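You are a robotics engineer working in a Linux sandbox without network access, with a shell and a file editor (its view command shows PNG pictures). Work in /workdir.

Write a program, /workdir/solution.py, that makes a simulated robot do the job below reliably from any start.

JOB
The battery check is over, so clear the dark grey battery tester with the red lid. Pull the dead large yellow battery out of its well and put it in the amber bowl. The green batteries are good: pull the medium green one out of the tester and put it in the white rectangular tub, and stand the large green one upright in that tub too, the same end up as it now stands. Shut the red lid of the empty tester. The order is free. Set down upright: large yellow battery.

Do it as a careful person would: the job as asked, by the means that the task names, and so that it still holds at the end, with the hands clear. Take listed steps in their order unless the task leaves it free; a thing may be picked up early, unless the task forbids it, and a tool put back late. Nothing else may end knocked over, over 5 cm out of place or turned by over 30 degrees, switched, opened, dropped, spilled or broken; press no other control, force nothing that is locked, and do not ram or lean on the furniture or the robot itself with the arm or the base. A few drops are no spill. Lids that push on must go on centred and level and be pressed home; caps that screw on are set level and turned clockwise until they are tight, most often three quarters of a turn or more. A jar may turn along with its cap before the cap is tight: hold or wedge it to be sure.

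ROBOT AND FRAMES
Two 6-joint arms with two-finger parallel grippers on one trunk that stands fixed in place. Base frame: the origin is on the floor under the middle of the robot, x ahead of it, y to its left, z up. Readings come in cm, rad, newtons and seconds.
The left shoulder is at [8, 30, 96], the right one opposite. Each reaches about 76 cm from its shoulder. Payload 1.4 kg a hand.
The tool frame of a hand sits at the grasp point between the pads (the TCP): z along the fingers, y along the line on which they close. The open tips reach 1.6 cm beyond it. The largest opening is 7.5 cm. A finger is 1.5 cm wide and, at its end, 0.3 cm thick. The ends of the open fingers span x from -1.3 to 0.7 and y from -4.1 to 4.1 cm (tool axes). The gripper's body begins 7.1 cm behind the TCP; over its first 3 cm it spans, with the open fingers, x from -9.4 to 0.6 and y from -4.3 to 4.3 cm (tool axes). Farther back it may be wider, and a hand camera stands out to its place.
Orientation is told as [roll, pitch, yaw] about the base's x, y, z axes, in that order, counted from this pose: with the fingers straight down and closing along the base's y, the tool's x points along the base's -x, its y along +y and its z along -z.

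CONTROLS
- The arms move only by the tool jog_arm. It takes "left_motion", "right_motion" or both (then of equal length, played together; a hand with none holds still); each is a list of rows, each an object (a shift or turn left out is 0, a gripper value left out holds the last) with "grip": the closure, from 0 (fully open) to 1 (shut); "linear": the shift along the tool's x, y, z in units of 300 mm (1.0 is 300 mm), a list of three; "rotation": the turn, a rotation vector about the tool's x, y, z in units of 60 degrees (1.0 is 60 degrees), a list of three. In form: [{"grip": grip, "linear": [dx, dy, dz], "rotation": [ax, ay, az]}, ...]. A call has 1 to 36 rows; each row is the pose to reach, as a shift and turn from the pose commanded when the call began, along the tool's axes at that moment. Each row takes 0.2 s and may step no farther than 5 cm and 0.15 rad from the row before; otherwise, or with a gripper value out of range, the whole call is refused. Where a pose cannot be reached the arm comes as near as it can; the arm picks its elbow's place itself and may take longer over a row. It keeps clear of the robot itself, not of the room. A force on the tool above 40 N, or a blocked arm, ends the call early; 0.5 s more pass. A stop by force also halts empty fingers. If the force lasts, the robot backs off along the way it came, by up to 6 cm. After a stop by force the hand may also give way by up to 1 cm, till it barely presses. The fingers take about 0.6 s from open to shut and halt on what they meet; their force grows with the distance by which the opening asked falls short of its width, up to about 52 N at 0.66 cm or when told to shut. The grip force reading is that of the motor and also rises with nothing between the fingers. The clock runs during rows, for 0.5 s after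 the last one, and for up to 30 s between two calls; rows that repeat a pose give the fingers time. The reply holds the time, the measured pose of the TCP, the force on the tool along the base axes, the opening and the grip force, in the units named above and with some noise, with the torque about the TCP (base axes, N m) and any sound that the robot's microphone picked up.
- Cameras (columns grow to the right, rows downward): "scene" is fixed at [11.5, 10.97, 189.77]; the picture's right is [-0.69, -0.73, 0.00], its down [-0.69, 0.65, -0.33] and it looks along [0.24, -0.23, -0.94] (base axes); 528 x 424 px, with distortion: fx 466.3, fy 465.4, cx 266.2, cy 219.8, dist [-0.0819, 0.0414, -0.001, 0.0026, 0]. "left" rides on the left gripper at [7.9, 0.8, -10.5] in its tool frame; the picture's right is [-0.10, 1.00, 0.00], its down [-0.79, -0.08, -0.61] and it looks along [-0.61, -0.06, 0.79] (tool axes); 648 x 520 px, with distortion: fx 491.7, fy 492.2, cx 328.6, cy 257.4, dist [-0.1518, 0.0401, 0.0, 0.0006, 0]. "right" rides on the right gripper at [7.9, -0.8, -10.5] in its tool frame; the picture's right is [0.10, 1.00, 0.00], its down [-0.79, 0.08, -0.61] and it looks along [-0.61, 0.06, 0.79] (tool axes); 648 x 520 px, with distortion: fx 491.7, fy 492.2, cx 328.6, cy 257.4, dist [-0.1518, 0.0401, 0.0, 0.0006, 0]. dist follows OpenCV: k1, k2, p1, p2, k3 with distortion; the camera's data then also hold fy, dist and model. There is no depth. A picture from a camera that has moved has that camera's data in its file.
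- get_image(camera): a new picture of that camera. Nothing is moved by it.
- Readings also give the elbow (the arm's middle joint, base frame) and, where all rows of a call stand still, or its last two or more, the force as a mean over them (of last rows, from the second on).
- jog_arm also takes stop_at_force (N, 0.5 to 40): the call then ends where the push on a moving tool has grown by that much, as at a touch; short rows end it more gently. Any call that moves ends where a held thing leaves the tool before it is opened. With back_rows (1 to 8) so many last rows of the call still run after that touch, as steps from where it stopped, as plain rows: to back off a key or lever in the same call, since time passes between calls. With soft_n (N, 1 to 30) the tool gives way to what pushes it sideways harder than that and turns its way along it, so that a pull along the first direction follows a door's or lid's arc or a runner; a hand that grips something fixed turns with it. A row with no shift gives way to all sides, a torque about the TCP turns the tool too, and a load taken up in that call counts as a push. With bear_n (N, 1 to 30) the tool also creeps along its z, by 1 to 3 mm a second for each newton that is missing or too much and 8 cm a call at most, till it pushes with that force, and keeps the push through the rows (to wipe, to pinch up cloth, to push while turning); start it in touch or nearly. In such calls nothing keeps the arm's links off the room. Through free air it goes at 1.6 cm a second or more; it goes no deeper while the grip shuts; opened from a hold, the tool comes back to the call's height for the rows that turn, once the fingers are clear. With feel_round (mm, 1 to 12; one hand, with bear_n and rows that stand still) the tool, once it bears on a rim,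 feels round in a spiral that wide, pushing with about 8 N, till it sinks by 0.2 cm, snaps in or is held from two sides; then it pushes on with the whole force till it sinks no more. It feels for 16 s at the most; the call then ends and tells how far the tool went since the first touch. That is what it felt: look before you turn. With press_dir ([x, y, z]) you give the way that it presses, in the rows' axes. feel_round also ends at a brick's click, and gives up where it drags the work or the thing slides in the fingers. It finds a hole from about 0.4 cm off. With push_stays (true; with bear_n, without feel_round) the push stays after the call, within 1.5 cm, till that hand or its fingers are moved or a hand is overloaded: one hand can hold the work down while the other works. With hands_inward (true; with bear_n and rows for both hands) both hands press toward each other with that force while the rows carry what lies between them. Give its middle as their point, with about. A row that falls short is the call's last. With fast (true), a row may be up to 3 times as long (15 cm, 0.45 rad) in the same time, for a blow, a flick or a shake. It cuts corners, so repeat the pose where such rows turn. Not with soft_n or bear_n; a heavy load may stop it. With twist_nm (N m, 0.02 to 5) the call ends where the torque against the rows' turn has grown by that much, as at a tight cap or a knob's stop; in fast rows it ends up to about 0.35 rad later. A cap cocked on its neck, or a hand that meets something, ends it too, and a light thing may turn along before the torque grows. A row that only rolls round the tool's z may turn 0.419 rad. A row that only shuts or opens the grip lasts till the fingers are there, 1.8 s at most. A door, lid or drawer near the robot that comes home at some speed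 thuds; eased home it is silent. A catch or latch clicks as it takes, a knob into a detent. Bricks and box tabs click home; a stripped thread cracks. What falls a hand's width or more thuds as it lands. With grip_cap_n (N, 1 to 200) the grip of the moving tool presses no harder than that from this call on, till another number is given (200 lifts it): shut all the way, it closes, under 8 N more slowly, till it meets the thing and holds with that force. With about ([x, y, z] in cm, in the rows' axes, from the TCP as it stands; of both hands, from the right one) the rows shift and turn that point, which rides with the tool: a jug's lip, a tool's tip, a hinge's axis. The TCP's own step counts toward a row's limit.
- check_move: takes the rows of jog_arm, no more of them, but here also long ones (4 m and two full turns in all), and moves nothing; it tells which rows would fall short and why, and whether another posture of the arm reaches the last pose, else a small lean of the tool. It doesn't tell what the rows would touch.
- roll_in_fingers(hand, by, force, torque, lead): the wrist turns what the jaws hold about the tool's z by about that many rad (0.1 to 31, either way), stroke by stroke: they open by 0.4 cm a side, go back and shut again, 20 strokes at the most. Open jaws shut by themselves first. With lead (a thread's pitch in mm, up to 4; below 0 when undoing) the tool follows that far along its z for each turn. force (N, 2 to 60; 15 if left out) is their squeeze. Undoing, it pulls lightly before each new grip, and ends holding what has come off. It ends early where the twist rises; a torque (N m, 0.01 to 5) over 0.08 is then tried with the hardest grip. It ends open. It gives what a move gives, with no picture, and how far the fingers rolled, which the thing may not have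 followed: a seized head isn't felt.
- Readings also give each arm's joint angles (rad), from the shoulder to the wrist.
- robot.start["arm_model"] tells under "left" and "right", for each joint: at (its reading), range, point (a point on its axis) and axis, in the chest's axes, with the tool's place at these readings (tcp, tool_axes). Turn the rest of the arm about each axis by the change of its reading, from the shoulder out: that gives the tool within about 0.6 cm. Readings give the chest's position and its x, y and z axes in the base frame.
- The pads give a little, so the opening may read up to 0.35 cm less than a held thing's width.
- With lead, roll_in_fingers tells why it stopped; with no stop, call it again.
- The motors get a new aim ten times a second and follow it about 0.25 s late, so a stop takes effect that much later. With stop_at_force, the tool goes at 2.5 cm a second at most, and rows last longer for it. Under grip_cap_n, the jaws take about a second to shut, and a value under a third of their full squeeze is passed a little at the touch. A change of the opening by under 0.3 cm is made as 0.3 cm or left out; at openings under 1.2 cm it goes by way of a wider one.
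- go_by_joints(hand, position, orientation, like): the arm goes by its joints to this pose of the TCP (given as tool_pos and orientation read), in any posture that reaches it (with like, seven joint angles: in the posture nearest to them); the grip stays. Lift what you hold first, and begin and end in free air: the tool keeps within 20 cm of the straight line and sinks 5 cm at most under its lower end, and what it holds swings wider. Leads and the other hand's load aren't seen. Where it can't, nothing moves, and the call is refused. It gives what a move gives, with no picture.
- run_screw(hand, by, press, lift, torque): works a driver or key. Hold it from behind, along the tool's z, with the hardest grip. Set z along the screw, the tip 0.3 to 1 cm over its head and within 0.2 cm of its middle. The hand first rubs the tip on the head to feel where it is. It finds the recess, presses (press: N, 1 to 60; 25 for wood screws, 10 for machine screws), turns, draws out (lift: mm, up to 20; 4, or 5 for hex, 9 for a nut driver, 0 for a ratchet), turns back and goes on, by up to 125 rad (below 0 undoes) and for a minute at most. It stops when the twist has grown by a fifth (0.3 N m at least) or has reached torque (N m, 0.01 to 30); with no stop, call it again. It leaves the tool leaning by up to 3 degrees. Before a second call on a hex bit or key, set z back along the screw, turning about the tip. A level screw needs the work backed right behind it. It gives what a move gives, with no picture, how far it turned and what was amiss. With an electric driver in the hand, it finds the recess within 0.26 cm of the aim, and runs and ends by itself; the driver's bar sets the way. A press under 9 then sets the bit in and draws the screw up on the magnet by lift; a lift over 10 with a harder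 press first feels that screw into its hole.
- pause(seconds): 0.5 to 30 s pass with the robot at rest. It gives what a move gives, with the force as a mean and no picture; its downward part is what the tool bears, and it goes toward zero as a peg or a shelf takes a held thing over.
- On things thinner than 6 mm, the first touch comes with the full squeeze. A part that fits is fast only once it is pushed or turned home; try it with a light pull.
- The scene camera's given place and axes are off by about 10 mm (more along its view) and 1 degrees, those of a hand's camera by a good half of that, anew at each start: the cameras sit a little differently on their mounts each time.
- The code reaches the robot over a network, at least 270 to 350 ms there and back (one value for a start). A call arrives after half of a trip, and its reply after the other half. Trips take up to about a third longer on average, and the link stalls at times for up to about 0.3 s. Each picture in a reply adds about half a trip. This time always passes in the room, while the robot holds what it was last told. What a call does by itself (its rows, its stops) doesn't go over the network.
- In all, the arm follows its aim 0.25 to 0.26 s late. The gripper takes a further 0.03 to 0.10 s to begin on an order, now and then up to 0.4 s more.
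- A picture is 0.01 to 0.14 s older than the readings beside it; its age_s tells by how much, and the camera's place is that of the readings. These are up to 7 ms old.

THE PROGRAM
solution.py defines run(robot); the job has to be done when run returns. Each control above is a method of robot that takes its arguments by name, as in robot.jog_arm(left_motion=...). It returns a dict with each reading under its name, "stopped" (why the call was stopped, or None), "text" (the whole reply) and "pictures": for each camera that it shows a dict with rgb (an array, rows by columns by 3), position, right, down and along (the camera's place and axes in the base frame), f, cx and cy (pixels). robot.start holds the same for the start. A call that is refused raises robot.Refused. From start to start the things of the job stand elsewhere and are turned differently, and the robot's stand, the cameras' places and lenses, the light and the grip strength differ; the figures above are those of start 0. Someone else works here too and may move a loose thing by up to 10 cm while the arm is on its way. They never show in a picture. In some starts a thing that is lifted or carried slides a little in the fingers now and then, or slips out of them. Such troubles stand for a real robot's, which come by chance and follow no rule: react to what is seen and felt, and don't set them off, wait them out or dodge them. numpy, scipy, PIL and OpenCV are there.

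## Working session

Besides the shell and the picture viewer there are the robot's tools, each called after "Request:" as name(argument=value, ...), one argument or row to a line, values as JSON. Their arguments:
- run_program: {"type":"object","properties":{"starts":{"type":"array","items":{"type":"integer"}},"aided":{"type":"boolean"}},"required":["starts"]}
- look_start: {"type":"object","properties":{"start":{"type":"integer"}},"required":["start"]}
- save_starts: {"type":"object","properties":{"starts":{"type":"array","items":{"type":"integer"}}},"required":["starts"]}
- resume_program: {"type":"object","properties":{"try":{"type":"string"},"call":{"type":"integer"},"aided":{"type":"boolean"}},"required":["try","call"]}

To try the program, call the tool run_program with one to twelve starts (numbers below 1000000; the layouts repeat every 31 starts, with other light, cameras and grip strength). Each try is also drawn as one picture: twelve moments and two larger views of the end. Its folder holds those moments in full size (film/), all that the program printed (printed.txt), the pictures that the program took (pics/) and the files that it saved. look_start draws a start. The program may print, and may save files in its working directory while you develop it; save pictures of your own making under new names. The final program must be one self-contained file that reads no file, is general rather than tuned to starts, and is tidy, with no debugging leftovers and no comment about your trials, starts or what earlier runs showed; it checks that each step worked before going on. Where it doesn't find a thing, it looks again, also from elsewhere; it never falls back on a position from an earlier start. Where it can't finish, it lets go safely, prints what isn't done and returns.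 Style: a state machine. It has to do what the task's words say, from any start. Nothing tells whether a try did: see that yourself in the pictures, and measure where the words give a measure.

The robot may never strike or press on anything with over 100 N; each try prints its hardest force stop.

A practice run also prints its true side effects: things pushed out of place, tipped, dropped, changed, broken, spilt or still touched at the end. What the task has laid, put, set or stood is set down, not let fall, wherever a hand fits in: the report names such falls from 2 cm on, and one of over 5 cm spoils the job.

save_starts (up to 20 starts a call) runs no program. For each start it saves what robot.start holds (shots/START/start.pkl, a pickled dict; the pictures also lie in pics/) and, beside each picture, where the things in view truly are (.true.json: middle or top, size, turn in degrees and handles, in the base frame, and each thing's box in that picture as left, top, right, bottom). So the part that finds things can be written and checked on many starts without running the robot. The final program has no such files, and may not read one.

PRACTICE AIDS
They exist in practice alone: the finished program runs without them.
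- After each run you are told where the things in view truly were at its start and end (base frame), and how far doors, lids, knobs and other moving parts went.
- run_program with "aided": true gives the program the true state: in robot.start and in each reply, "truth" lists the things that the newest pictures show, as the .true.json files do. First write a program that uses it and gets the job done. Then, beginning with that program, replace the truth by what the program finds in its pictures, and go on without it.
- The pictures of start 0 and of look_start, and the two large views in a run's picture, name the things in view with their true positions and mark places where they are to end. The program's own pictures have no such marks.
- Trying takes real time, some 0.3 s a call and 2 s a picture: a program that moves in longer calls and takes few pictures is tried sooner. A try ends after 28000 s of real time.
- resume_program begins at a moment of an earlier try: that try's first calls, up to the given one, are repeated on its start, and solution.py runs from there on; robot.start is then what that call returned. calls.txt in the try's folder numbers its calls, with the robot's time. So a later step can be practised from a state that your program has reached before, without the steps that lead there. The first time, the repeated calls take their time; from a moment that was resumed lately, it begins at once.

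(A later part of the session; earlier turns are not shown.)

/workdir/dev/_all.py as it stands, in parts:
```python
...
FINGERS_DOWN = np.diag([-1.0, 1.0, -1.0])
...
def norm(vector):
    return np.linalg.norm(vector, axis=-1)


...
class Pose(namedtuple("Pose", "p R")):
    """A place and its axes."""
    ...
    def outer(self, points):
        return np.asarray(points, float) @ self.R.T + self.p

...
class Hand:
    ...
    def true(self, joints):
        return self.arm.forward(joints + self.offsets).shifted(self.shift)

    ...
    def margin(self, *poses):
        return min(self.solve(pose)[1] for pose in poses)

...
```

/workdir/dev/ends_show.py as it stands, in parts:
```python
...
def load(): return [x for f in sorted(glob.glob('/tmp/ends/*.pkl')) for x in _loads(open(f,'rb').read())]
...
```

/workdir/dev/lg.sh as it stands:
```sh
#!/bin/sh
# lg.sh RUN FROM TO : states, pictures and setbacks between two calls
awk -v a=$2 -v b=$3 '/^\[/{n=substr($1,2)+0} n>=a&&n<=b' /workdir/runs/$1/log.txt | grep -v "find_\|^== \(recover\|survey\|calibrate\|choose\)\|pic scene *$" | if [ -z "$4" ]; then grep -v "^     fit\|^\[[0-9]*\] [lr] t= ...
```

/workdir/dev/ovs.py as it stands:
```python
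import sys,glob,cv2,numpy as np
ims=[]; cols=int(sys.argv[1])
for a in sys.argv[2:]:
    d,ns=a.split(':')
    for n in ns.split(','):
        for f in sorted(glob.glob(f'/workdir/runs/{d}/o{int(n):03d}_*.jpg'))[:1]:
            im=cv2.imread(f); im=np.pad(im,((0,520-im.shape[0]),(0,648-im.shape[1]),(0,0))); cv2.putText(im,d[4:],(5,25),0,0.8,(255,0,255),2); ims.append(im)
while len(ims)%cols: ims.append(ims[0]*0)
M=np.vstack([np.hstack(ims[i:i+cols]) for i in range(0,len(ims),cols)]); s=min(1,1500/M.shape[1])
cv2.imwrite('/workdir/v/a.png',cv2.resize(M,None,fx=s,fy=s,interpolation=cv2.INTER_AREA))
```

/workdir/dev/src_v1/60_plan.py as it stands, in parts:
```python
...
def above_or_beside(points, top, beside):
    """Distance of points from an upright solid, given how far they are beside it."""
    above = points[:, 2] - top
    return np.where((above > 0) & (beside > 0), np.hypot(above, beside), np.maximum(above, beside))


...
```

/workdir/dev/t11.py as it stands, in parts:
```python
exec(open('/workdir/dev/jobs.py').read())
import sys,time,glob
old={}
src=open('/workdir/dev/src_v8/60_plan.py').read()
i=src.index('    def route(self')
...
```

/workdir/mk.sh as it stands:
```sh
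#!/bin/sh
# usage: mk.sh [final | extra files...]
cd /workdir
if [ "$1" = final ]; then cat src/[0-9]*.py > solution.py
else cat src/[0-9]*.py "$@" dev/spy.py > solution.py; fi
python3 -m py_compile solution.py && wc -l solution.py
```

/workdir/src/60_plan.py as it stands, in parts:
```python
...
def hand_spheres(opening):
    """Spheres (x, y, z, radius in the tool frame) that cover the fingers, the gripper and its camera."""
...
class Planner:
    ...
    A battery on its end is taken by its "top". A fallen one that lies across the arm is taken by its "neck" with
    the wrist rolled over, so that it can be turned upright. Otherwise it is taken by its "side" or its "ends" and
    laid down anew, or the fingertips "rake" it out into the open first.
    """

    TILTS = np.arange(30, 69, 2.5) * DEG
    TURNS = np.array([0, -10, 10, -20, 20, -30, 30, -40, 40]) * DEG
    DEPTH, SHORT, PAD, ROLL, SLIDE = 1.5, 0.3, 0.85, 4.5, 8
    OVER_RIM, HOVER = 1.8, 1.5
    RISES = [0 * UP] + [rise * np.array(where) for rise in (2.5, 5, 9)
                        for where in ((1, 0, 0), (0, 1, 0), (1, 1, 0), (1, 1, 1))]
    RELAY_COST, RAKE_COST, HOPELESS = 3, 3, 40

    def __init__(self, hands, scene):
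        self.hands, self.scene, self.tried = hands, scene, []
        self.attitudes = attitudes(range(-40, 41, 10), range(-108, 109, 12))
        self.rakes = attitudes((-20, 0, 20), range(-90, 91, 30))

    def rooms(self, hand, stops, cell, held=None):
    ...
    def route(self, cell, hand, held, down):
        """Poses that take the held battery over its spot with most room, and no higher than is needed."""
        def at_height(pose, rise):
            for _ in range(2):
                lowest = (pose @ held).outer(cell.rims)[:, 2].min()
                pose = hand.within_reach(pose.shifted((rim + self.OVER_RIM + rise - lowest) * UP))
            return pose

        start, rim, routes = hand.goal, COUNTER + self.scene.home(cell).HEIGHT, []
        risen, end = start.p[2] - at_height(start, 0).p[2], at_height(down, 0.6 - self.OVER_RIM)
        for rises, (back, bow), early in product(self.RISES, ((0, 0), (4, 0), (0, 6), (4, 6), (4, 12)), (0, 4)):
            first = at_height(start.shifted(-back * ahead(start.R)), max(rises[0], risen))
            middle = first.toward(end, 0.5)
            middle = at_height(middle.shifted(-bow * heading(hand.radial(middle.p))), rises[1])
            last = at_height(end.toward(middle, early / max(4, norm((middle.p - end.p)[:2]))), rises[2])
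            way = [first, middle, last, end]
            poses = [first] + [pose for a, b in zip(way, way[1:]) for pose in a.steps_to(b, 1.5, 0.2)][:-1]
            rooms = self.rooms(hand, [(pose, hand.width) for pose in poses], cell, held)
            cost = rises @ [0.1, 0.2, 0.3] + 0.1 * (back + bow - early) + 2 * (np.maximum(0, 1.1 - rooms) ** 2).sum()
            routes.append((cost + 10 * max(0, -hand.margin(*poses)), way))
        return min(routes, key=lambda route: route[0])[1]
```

```bash
cd /workdir && python3 - <<'EOF'
import sys; sys.path.insert(0,'/workdir/dev'); from ed import sub
sub('60_plan.py','''        for rises, (back, bow), early in product(self.RISES, ((0, 0), (4, 0), (0, 6), (4, 6), (4, 12)), (0, 4)):''','''        for rises, (back, bow), early in product(self.RISES, self.DETOURS, (0, 4)):''')
sub('60_plan.py','''    OVER_RIM, HOVER = 1.8, 1.5
''','''    OVER_RIM, HOVER = 1.8, 1.5
    DETOURS = ((0, 0), (4, 0), (0, 6), (0, -6), (4, 6), (4, 12))
''')
sub('60_plan.py','''0.1 * (back + bow - early) + 2 * (np.maximum(0, 1.1 - rooms) ** 2).sum()
            routes.append((cost + 10 * max(0, -hand.margin(*poses)), way))''','''0.1 * (back + abs(bow) - early) + 10 * max(0, -hand.margin(*poses))
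            routes.append((cost + 2 * (np.maximum(0, 1.1 - rooms) ** 2).sum(), way))''')
EOF
./mk.sh final; python3 dev/t11.py 073_start201 | cut -c5-; dev/lg.sh 073_start192 140 160; dev/lg.sh 073_start198 130 147; dev/lg.sh 073_start207 104 120;  dev/lg.sh 073_start204 172 188 all
```

```text
2088 solution.py
start201 37 large green  True [6.2 6.2 6.2 6.2] room 1.5 max over home 6.2 n>5.4: 16/24 0.1s | [5.8 5.8 5.8 4.6] room 1.1 max over home 5.8 n>5.4: 12/24 0.8s
start201 98 large green  True [6.2 6.2 6.2 6.2] room 1.5 max over home 6.2 n>5.4: 8/16 0.1s | [5.8 5.8 5.8 4.6] room 1.0 max over home 5.8 n>5.4: 4/16 0.6s
start201 127 large green  True [6.2 6.2 6.2 6.2] room 2.9 max over home 6.2 n>5.4: 4/4 0.1s | [5.8 5.8 5.8 4.6] room 2.7 max over home 5.8 n>5.4: 3/5 0.5s
start201 162 large yellow True [8.7 8.7 8.7 6.2] room 1.7 max over home 8.7 n>5.4: 14/20 0.1s | [8.8 6.3 6.3 5.1] room 1.1 max over home 6.9 n>5.4: 9/19 0.7s
start201 194 medium green False [6.2 6.2 6.2 6.2] room 0.9 max over home 0.0 n>5.4: 0/22 0.1s | [5.8 5.8 5.8 4.6] room 0.9 max over home 0.0 n>5.4: 0/22 0.7s
start201 229 medium green True [8.7 8.7 8.7 6.2] room 1.9 max over home 8.7 n>5.4: 18/28 0.1s | [5.8 5.8 5.8 4.6] room 1.1 max over home 5.8 n>5.4: 9/28 0.8s
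[142] pic scene medium[57.2, 1.0, 92.6]t90
== search medium green 
     patches [([56.31,  1.47])]
[145] pic left 
     end_evidence 0.24
     plan ('medium green', ('right', 'side', 0.7))
== aim medium green side o4.2 ruNone push None right t 135 tilt 45 yaw 33 slope 0 skew 2 at [56.26  1.23 92.65] up [ 0.86  0.5  -0.  ]
[149] pic right 
     end_evidence 0.36
== reach medium green 
[156] pic right 
     end_evidence 0.39
!! SETBACK reach the medium green has moved
[131] pic scene medium[55.9, 5.2, 92.6]t90
== search medium green 
     patches [([54.74,  2.97])]
[134] pic left 
     end_evidence 0.12
     plan ('medium green', ('right', 'side', 1.4))
== aim medium green side o4.2 ruNone push None right t -48 tilt 46 yaw 22 slope 10 skew 0 at [53.59  2.82 92.56] up [-0.98 -0.2  -0.06]
[138] pic right 
     end_evidence -0.09
== reach medium green 
[145] pic right 
     end_evidence -0.16
!! SETBACK reach the medium green has moved
== verify large yellow 
[109] pic left large[38.3, 9.0, 93.1]t90
     end_evidence 0.79
     plan ('large yellow', ('left', 'neck', 1.6))
== aim large yellow neck o4.9 ruNone push None left t 48 tilt 44 yaw 33 slope 8 skew 1 at [37.03  8.72 93.17] up [-0.73 -0.68 -0.02]
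[112] pic left 
     end_evidence 0.64
== reach large yellow 
[118] pic left large[31.6, -0.4, 93.0]t89
     end_evidence -0.05
!! SETBACK reach the large yellow has moved
[172] r t=322 n=32 read=[ 46.17  -8.11 107.55] F=[-0.1 -0.2 -1. ] w=7.5 gf=0.1  
[173] r t=324 n=4 read=[ 48.97  -6.88 103.99] F=[-0.3  0.6  2. ] w=7.5 gf=0.1  
[174] pic right 
     fit [49.73 -3.66 92.79] up=[ 0.88 -0.48  0.  ] f=0.80 
     end_evidence 0.34
[175] r t=327 n=4 read=[50.26 -3.09 98.98] F=[ 1.6 -0.1  0.4] w=4.6 gf=0.1  
== reach medium green 
[176] r t=328 n=3 read=[51.14 -2.64 97.97] F=[-4.8 -3.  -1.9] w=4.6 gf=0.1  
[177] r t=329 n=1 read=[51.15 -2.65 97.95] F=[-0.8  0.1 -0.4] w=4.6 gf=0.1  
[178] r t=330 n=1 read=[50.97 -2.88 97.5 ] F=[-5.  -4.  -2.4] w=4.6 gf=0.0  
[179] r t=331 n=1 read=[51.01 -2.81 97.47] F=[ 0.7  0.3 -1. ] w=4.6 gf=0.0  
[180] r t=332 n=1 read=[50.89 -2.82 97.64] F=[-2.4 -0.9 -1.6] w=4.6 gf=0.1  
[181] pic right 
     fit [49.6  -3.59 92.97] up=[ 0.88 -0.48  0.02] f=0.81 
     end_evidence 0.4
[182] r t=335 n=7 read=[51.91 -2.   95.74] F=[-7.5 -5.7  0.1] w=4.6 gf=0.1  
[183] r t=336 n=1 read=[51.91 -1.99 95.72] F=[-0.9  0.   4.4] w=4.6 gf=0.1  
[184] r t=338 n=1 read=[51.96 -2.16 95.59] F=[-6.8 -4.3  4. ] w=4.6 gf=0.2  
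[185] r t=339 n=1 read=[51.91 -2.03 95.57] F=[0.4 0.8 7.8] w=4.6 gf=0.4  
[186] r t=340 n=1 read=[51.91 -2.08 95.51] F=[-5.8 -3.5  5.7] w=4.61 gf=0.8  
!! SETBACK reach something is in the way of the fingers
[187] r t=341 n=3 read=[51.95 -2.09 95.72] F=[0.4 0.2 2.5] w=4.6 gf=0.0  
[188] r t=343 n=7 read=[50.33 -2.93 99.73] F=[ 0.4  0.5 -1.6] w=4.6 gf=0.1  
```

```bash
cd /workdir && dev/lg.sh 073_start192 145 156 all;  dev/lg.sh 073_start198 134 145 all; python3 dev/ovs.py 3 073_start192:145,149,156 073_start198:134,138,145 073_start204:174,181
```

```text
[145] pic left 
     fit [55.35  0.39 93.24] up=[-0.01  0.    1.  ] f=0.29 
     fit [55.1   0.81 93.54] up=[ 0.  0. -1.] f=0.29 
     fit [56.31  1.16 92.59] up=[ 0.86  0.5  -0.  ] f=0.90 
     fit [56.34  1.16 92.59] up=[0.85 0.52 0.01] f=0.89 
     fit [55.44  0.58 92.56] up=[-0.85 -0.53 -0.01] f=0.82 
     fit [55.46  0.59 92.56] up=[-0.85 -0.53 -0.02] f=0.83 
     fit [54.05  2.64 94.16] up=[-0.35  0.63 -0.7 ] f=0.37 
     fit [55.08  1.57 93.22] up=[-0.04 -0.9  -0.44] f=0.50 
     fit [54.92  2.22 93.54] up=[-0.18  0.86  0.48] f=0.64 
     fit [55.19  1.35 93.06] up=[-0.73 -0.67 -0.12] f=0.64 
     end_evidence 0.24
     plan ('medium green', ('right', 'side', 0.7))
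[146] l t=271 n=21 read=[ 27.17  42.81 108.8 ] F=[2.3 1.6 4.2] w=7.46 gf=0.1  
== aim medium green side o4.2 ruNone push None right t 135 tilt 45 yaw 33 slope 0 skew 2 at [56.26  1.23 92.65] up [ 0.86  0.5  -0.  ]
[147] r t=276 n=20 read=[ 47.1   -4.16 108.62] F=[-4.2 -4.1 -4. ] w=7.49 gf=0.1  
[148] r t=278 n=5 read=[ 49.67  -2.27 102.58] F=[-0.4 -0.2  2.2] w=7.49 gf=0.0  
[149] pic right 
     fit [56.7   1.29 92.47] up=[0.84 0.55 0.03] f=0.53 
     end_evidence 0.36
[150] r t=280 n=4 read=[55.59  1.   99.49] F=[-3.8 -1.5 -0.8] w=4.19 gf=0.1  
== reach medium green 
[151] r t=282 n=3 read=[56.43  1.57 98.51] F=[-8.1 -5.6 -1.1] w=4.19 gf=0.1  
[152] r t=283 n=1 read=[56.2   1.52 98.07] F=[1.1 0.8 0.2] w=4.19 gf=0.1  
[153] r t=284 n=1 read=[55.73  1.2  97.16] F=[3.5 2.2 1.2] w=4.19 gf=0.0  
[154] r t=285 n=1 read=[55.62  1.2  97.06] F=[-9.1 -6.6 -3.1] w=4.19 gf=0.1  
[155] r t=286 n=1 read=[55.63  1.25 97.41] F=[-4.4 -2.6 -1.3] w=4.19 gf=0.1  
[156] pic right 
     fit [56.24  0.8  92.59] up=[ 0.88  0.48 -0.01] f=0.24 
     end_evidence 0.39
!! SETBACK reach the medium green has moved
[134] pic left 
     fit [53.48  3.48 94.12] up=[ 0.02  0.01 -1.  ] f=0.26 
     fit [53.69  3.29 94.07] up=[-0.02  0.    1.  ] f=0.28 
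     fit [54.8   2.73 92.31] up=[0.98 0.17 0.02] f=0.72 
     fit [54.79  2.74 92.31] up=[0.99 0.17 0.02] f=0.70 
     fit [54.02  2.23 92.  ] up=[-0.98 -0.19 -0.05] f=0.80 
     fit [54.06  2.19 91.96] up=[-0.98 -0.2  -0.06] f=0.84 
     fit [54.09  3.69 93.22] up=[-0.75  0.48  0.46] f=0.66 
     fit [53.66  3.82 93.4 ] up=[-0.2   0.76  0.62] f=0.58 
     fit [54.33  2.9  92.56] up=[-0.63 -0.64 -0.45] f=0.59 
     fit [55.12  3.43 92.9 ] up=[0.63 0.64 0.44] f=0.48 
     end_evidence 0.12
     plan ('medium green', ('right', 'side', 1.4))
[135] l t=254 n=20 read=[ 27.83  44.98 108.71] F=[3.4 1.5 4.8] w=7.5 gf=0.1  
== aim medium green side o4.2 ruNone push None right t -48 tilt 46 yaw 22 slope 10 skew 0 at [53.59  2.82 92.56] up [-0.98 -0.2  -0.06]
[136] r t=260 n=21 read=[ 44.43   1.2  107.37] F=[-5.8 -5.6 -4.5] w=7.5 gf=0.1  
[137] r t=262 n=5 read=[ 46.62   3.04 101.44] F=[1.2 0.6 3.2] w=7.5 gf=0.1  
[138] pic right 
     fit [54.07  2.51 92.37] up=[-0.98 -0.19 -0.04] f=0.75 
     end_evidence -0.09
[139] r t=264 n=4 read=[53.4   4.08 98.45] F=[2.5 3.8 1.1] w=4.19 gf=0.1  
== reach medium green 
[140] r t=266 n=3 read=[54.35  4.37 97.27] F=[-7.  -5.5 -2.3] w=4.19 gf=0.0  
[141] r t=267 n=1 read=[54.11  4.31 96.66] F=[-8.7 -6.9 -3.5] w=4.19 gf=0.1  
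[142] r t=268 n=1 read=[54.01  4.27 96.51] F=[0.4 0.3 1.3] w=4.19 gf=0.0  
[143] r t=269 n=1 read=[53.83  4.05 95.93] F=[6.1 4.  1.9] w=4.19 gf=0.1  
[144] r t=270 n=1 read=[53.79  4.09 95.88] F=[0.5 0.1 0.4] w=4.19 gf=0.1  
[145] pic right 
     fit [53.7   2.42 92.45] up=[-0.98 -0.2  -0.03] f=0.56 tool [1.05 0.11 3.71]
     end_evidence -0.16
!! SETBACK reach the medium green has moved
```

View /workdir/v/a.png

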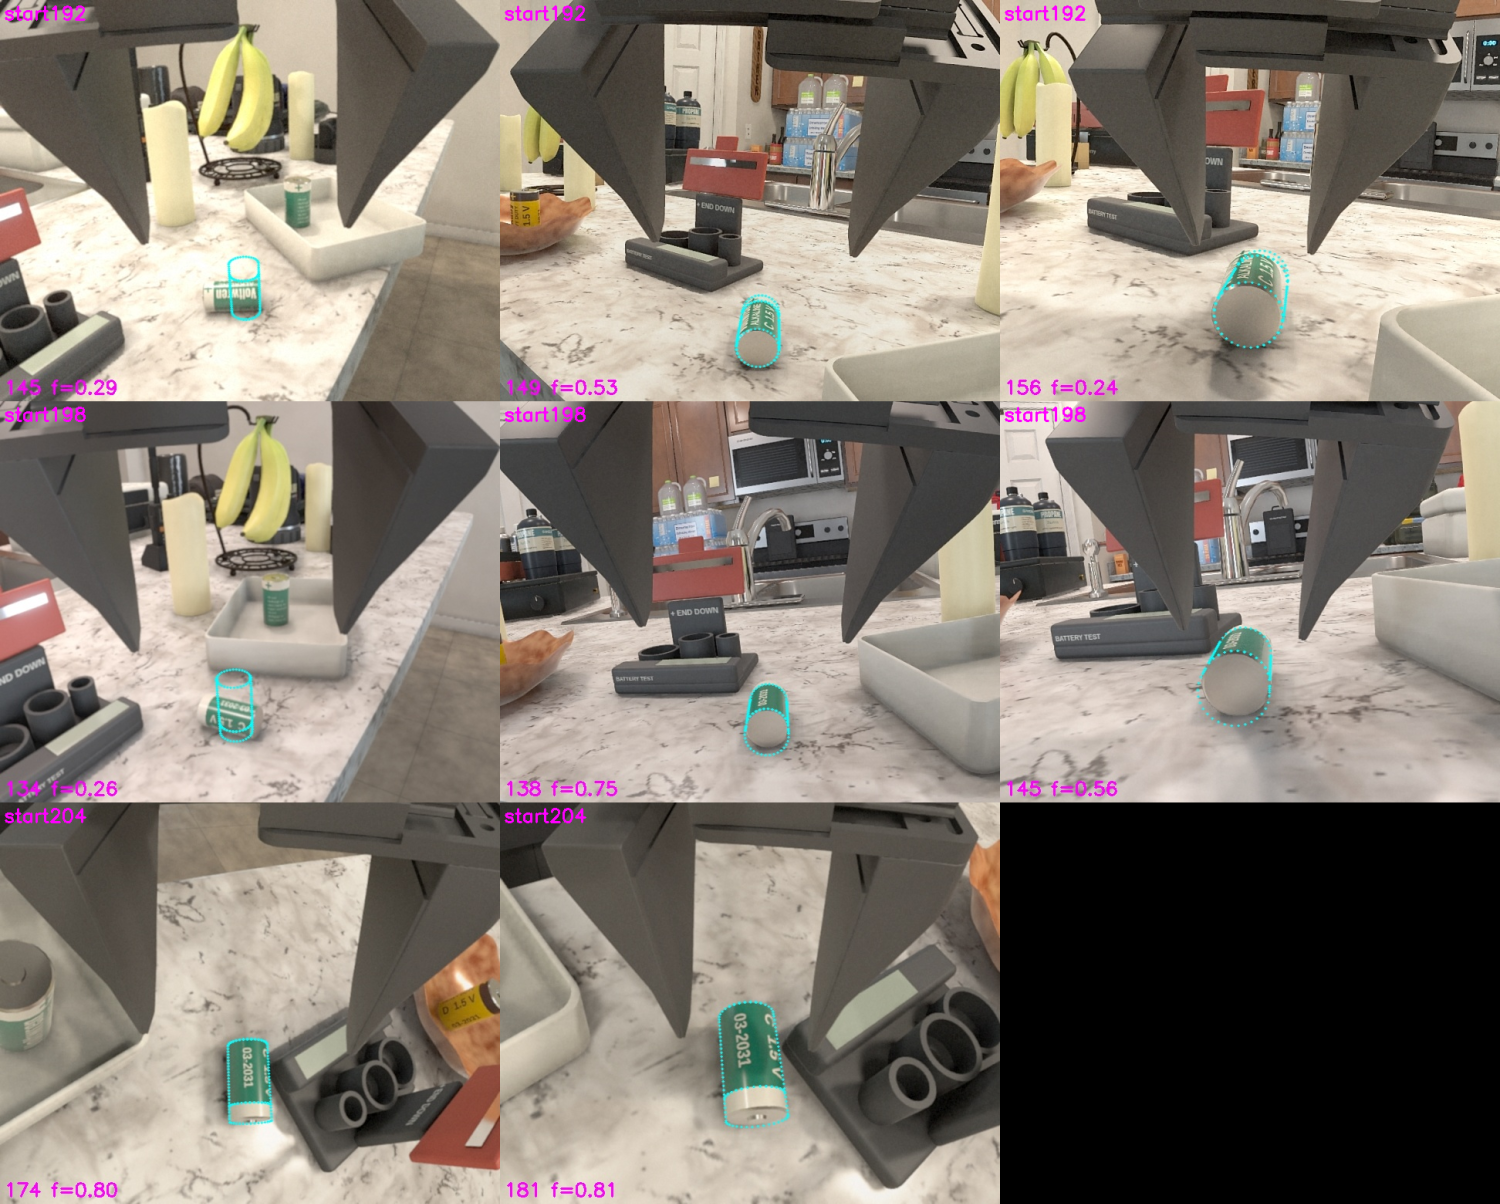

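```bash
cd /workdir && python3 - <<'EOF'
import cv2,numpy as np,glob,json
ims=[]
for s in (192,198,201,186,189,195):
    f=sorted(glob.glob(f'runs/073_start{s}/pics/*scene.png'))[1]
    ims.append(cv2.imread(f))
cv2.imwrite('v/a.png',np.vstack([np.hstack(ims[:3]),np.hstack(ims[3:])]))
f=glob.glob('shots/*/pics/*scene.true.json')[0]
print(f,[ (t['name']) for t in (lambda j: j if isinstance(j,list) else j.get('things',j))(json.load(open(f)))])
EOF
```

```text
shots/3/pics/000_scene.true.json ['large battery', 'amber bowl', 'medium battery', 'battery tub', 'large battery', 'battery tester lid', 'battery tester', 'led candle', 'led candle', 'bunch of bananas', 'banana stand']
```

View /workdir/v/a.png

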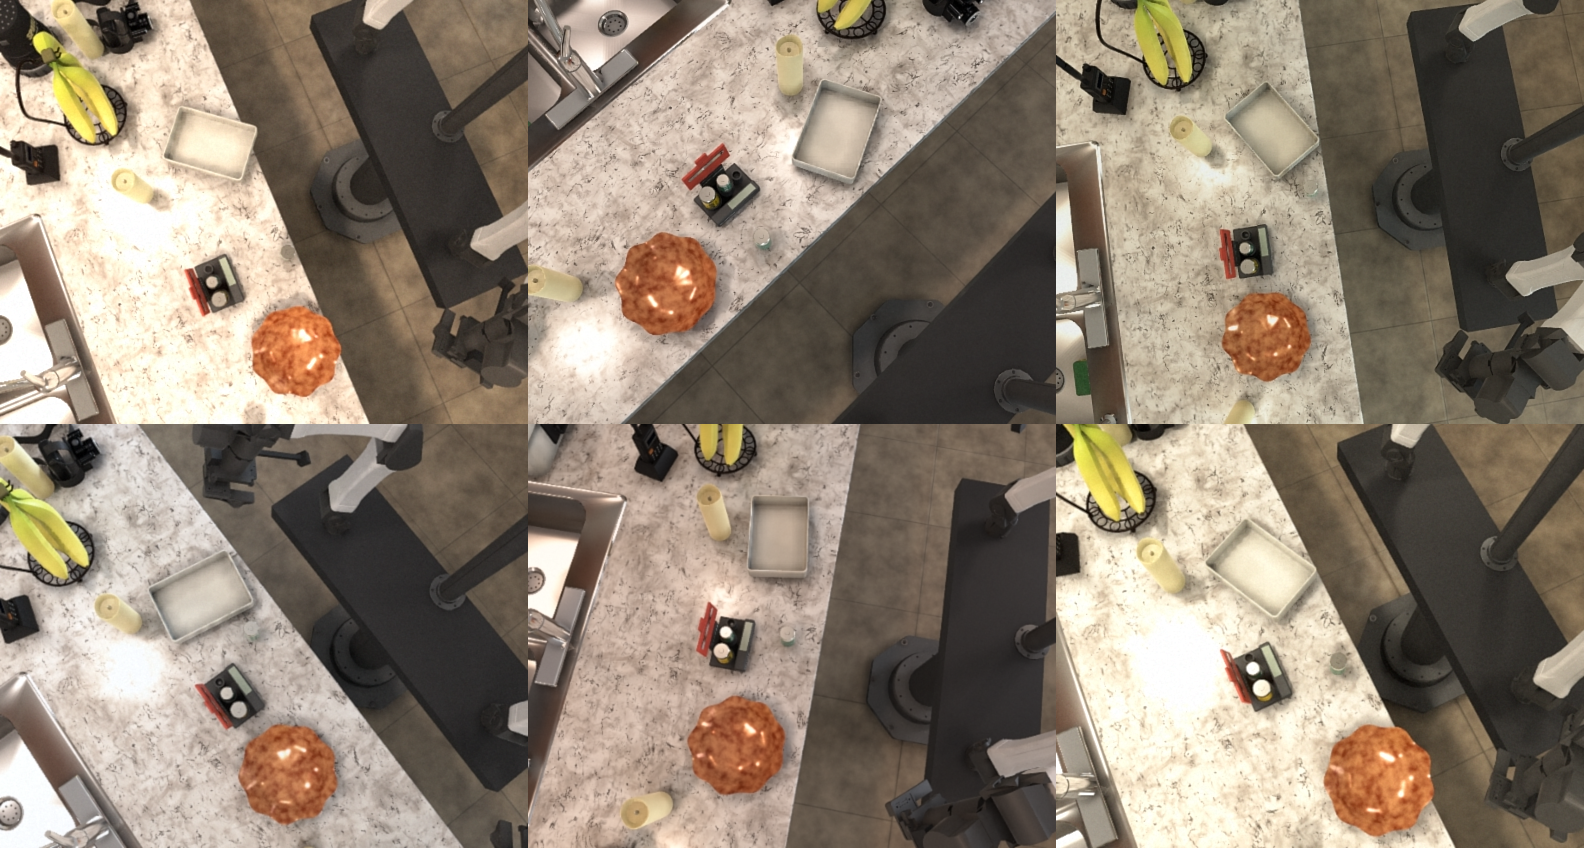

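```bash
cd /workdir && python3 - <<'EOF'
import sys; sys.path.insert(0,'/workdir/dev'); from ed import sub
sub('60_plan.py','(0, 6), (0, -6), (4, 6)','(0, 6), (4, 6)')
sub('60_plan.py','back + abs(bow) - early','back + bow - early')
EOF
./mk.sh final; cat > dev/t12.py <<'EOF'
exec(open('/workdir/dev/lib.py').read())
import glob
res=[]
for d in sorted(glob.glob('/workdir/runs/0[4-7]*_start*')):
    try: S,L=pickle.load(open(d+'/log.pkl','rb'))
    except Exception: continue
    T=[t for e in [S]+[x[2] for x in L] for t in e.get('truth') or [] if t['name'] in('led candle','banana stand','bunch of bananas')]
    if not T: continue
    U={}
    for t in T: U.setdefault((t['name'],round(t['centre'][0]/5),round(t['centre'][1]/5)),t)
    best=(99,)
    for i,(n,k,r) in enumerate(L):
        if n!='jog_arm': continue
        for side in('left','right'):
            R=Rotation.from_euler('xyz',r[side+'_orientation']).as_matrix()@FINGERS_DOWN
            sp=hand_spheres(r[side+'_width']); P=Pose(np.array(r[side+'_tool_pos']),R).outer(sp[:,:3])
            for t in U.values():
                c=np.array(t['centre']); s=np.array(t['size'])
                g=(above_or_beside(P[:,2],c[2]+s[2]/2,norm((P-c)[:,:2])-max(s[:2])/2)-sp[:,3]).min()
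                best=min(best,(round(g,1),t['name'],i+1,list(c),list(s)))
    res.append((best,d.split('/')[-1]))
for r in sorted(res)[:10]: print(r)
print(len(res))
EOF
python3 dev/t12.py
```

```text
2088 solution.py
((np.float64(5.1), 'led candle', 135, [np.float64(60.6), np.float64(-37.7), np.float64(99.3)], [np.float64(5.4), np.float64(5.4), np.float64(15.8)]), '073_start186')
((np.float64(6.2), 'led candle', 497, [np.float64(75.6), np.float64(-22.7), np.float64(99.3)], [np.float64(5.4), np.float64(5.4), np.float64(15.8)]), '066_start98')
((np.float64(7.5), 'led candle', 120, [np.float64(60.6), np.float64(-37.7), np.float64(99.3)], [np.float64(5.4), np.float64(5.4), np.float64(15.8)]), '040_start0')
((np.float64(7.7), 'bunch of bananas', 284, [np.float64(62.8), np.float64(-42.6), np.float64(107.7)], [np.float64(23.9), np.float64(9.2), np.float64(22.8)]), '073_start207')
((np.float64(7.7), 'led candle', 52, [np.float64(75.6), np.float64(-12.7), np.float64(99.3)], [np.float64(5.4), np.float64(5.4), np.float64(15.8)]), '066_start95')
((np.float64(8.6), 'led candle', 45, [np.float64(75.6), np.float64(-12.7), np.float64(99.3)], [np.float64(5.4), np.float64(5.4), np.float64(15.8)]), '073_start198')
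((np.float64(9.0), 'led candle', 78, [np.float64(75.6), np.float64(-12.7), np.float64(99.3)], [np.float64(5.4), np.float64(5.4), np.float64(15.8)]), '064_start22')
((np.float64(9.1), 'led candle', 36, [np.float64(75.6), np.float64(-12.7), np.float64(99.3)], [np.float64(5.4), np.float64(5.4), np.float64(15.8)]), '065_start22')
((np.float64(9.4), 'led candle', 39, [np.float64(60.6), np.float64(-27.7), np.float64(99.3)], [np.float64(5.4), np.float64(5.4), np.float64(15.8)]), '042_start17')
((np.float64(9.4), 'led candle', 291, [np.float64(75.6), np.float64(-12.7), np.float64(99.3)], [np.float64(5.4), np.float64(5.4), np.float64(15.8)]), '073_start189')
32
```

```bash
cd /workdir && ./mk.sh && awk 'length>120' src/*
```

```text
2203 solution.py
```

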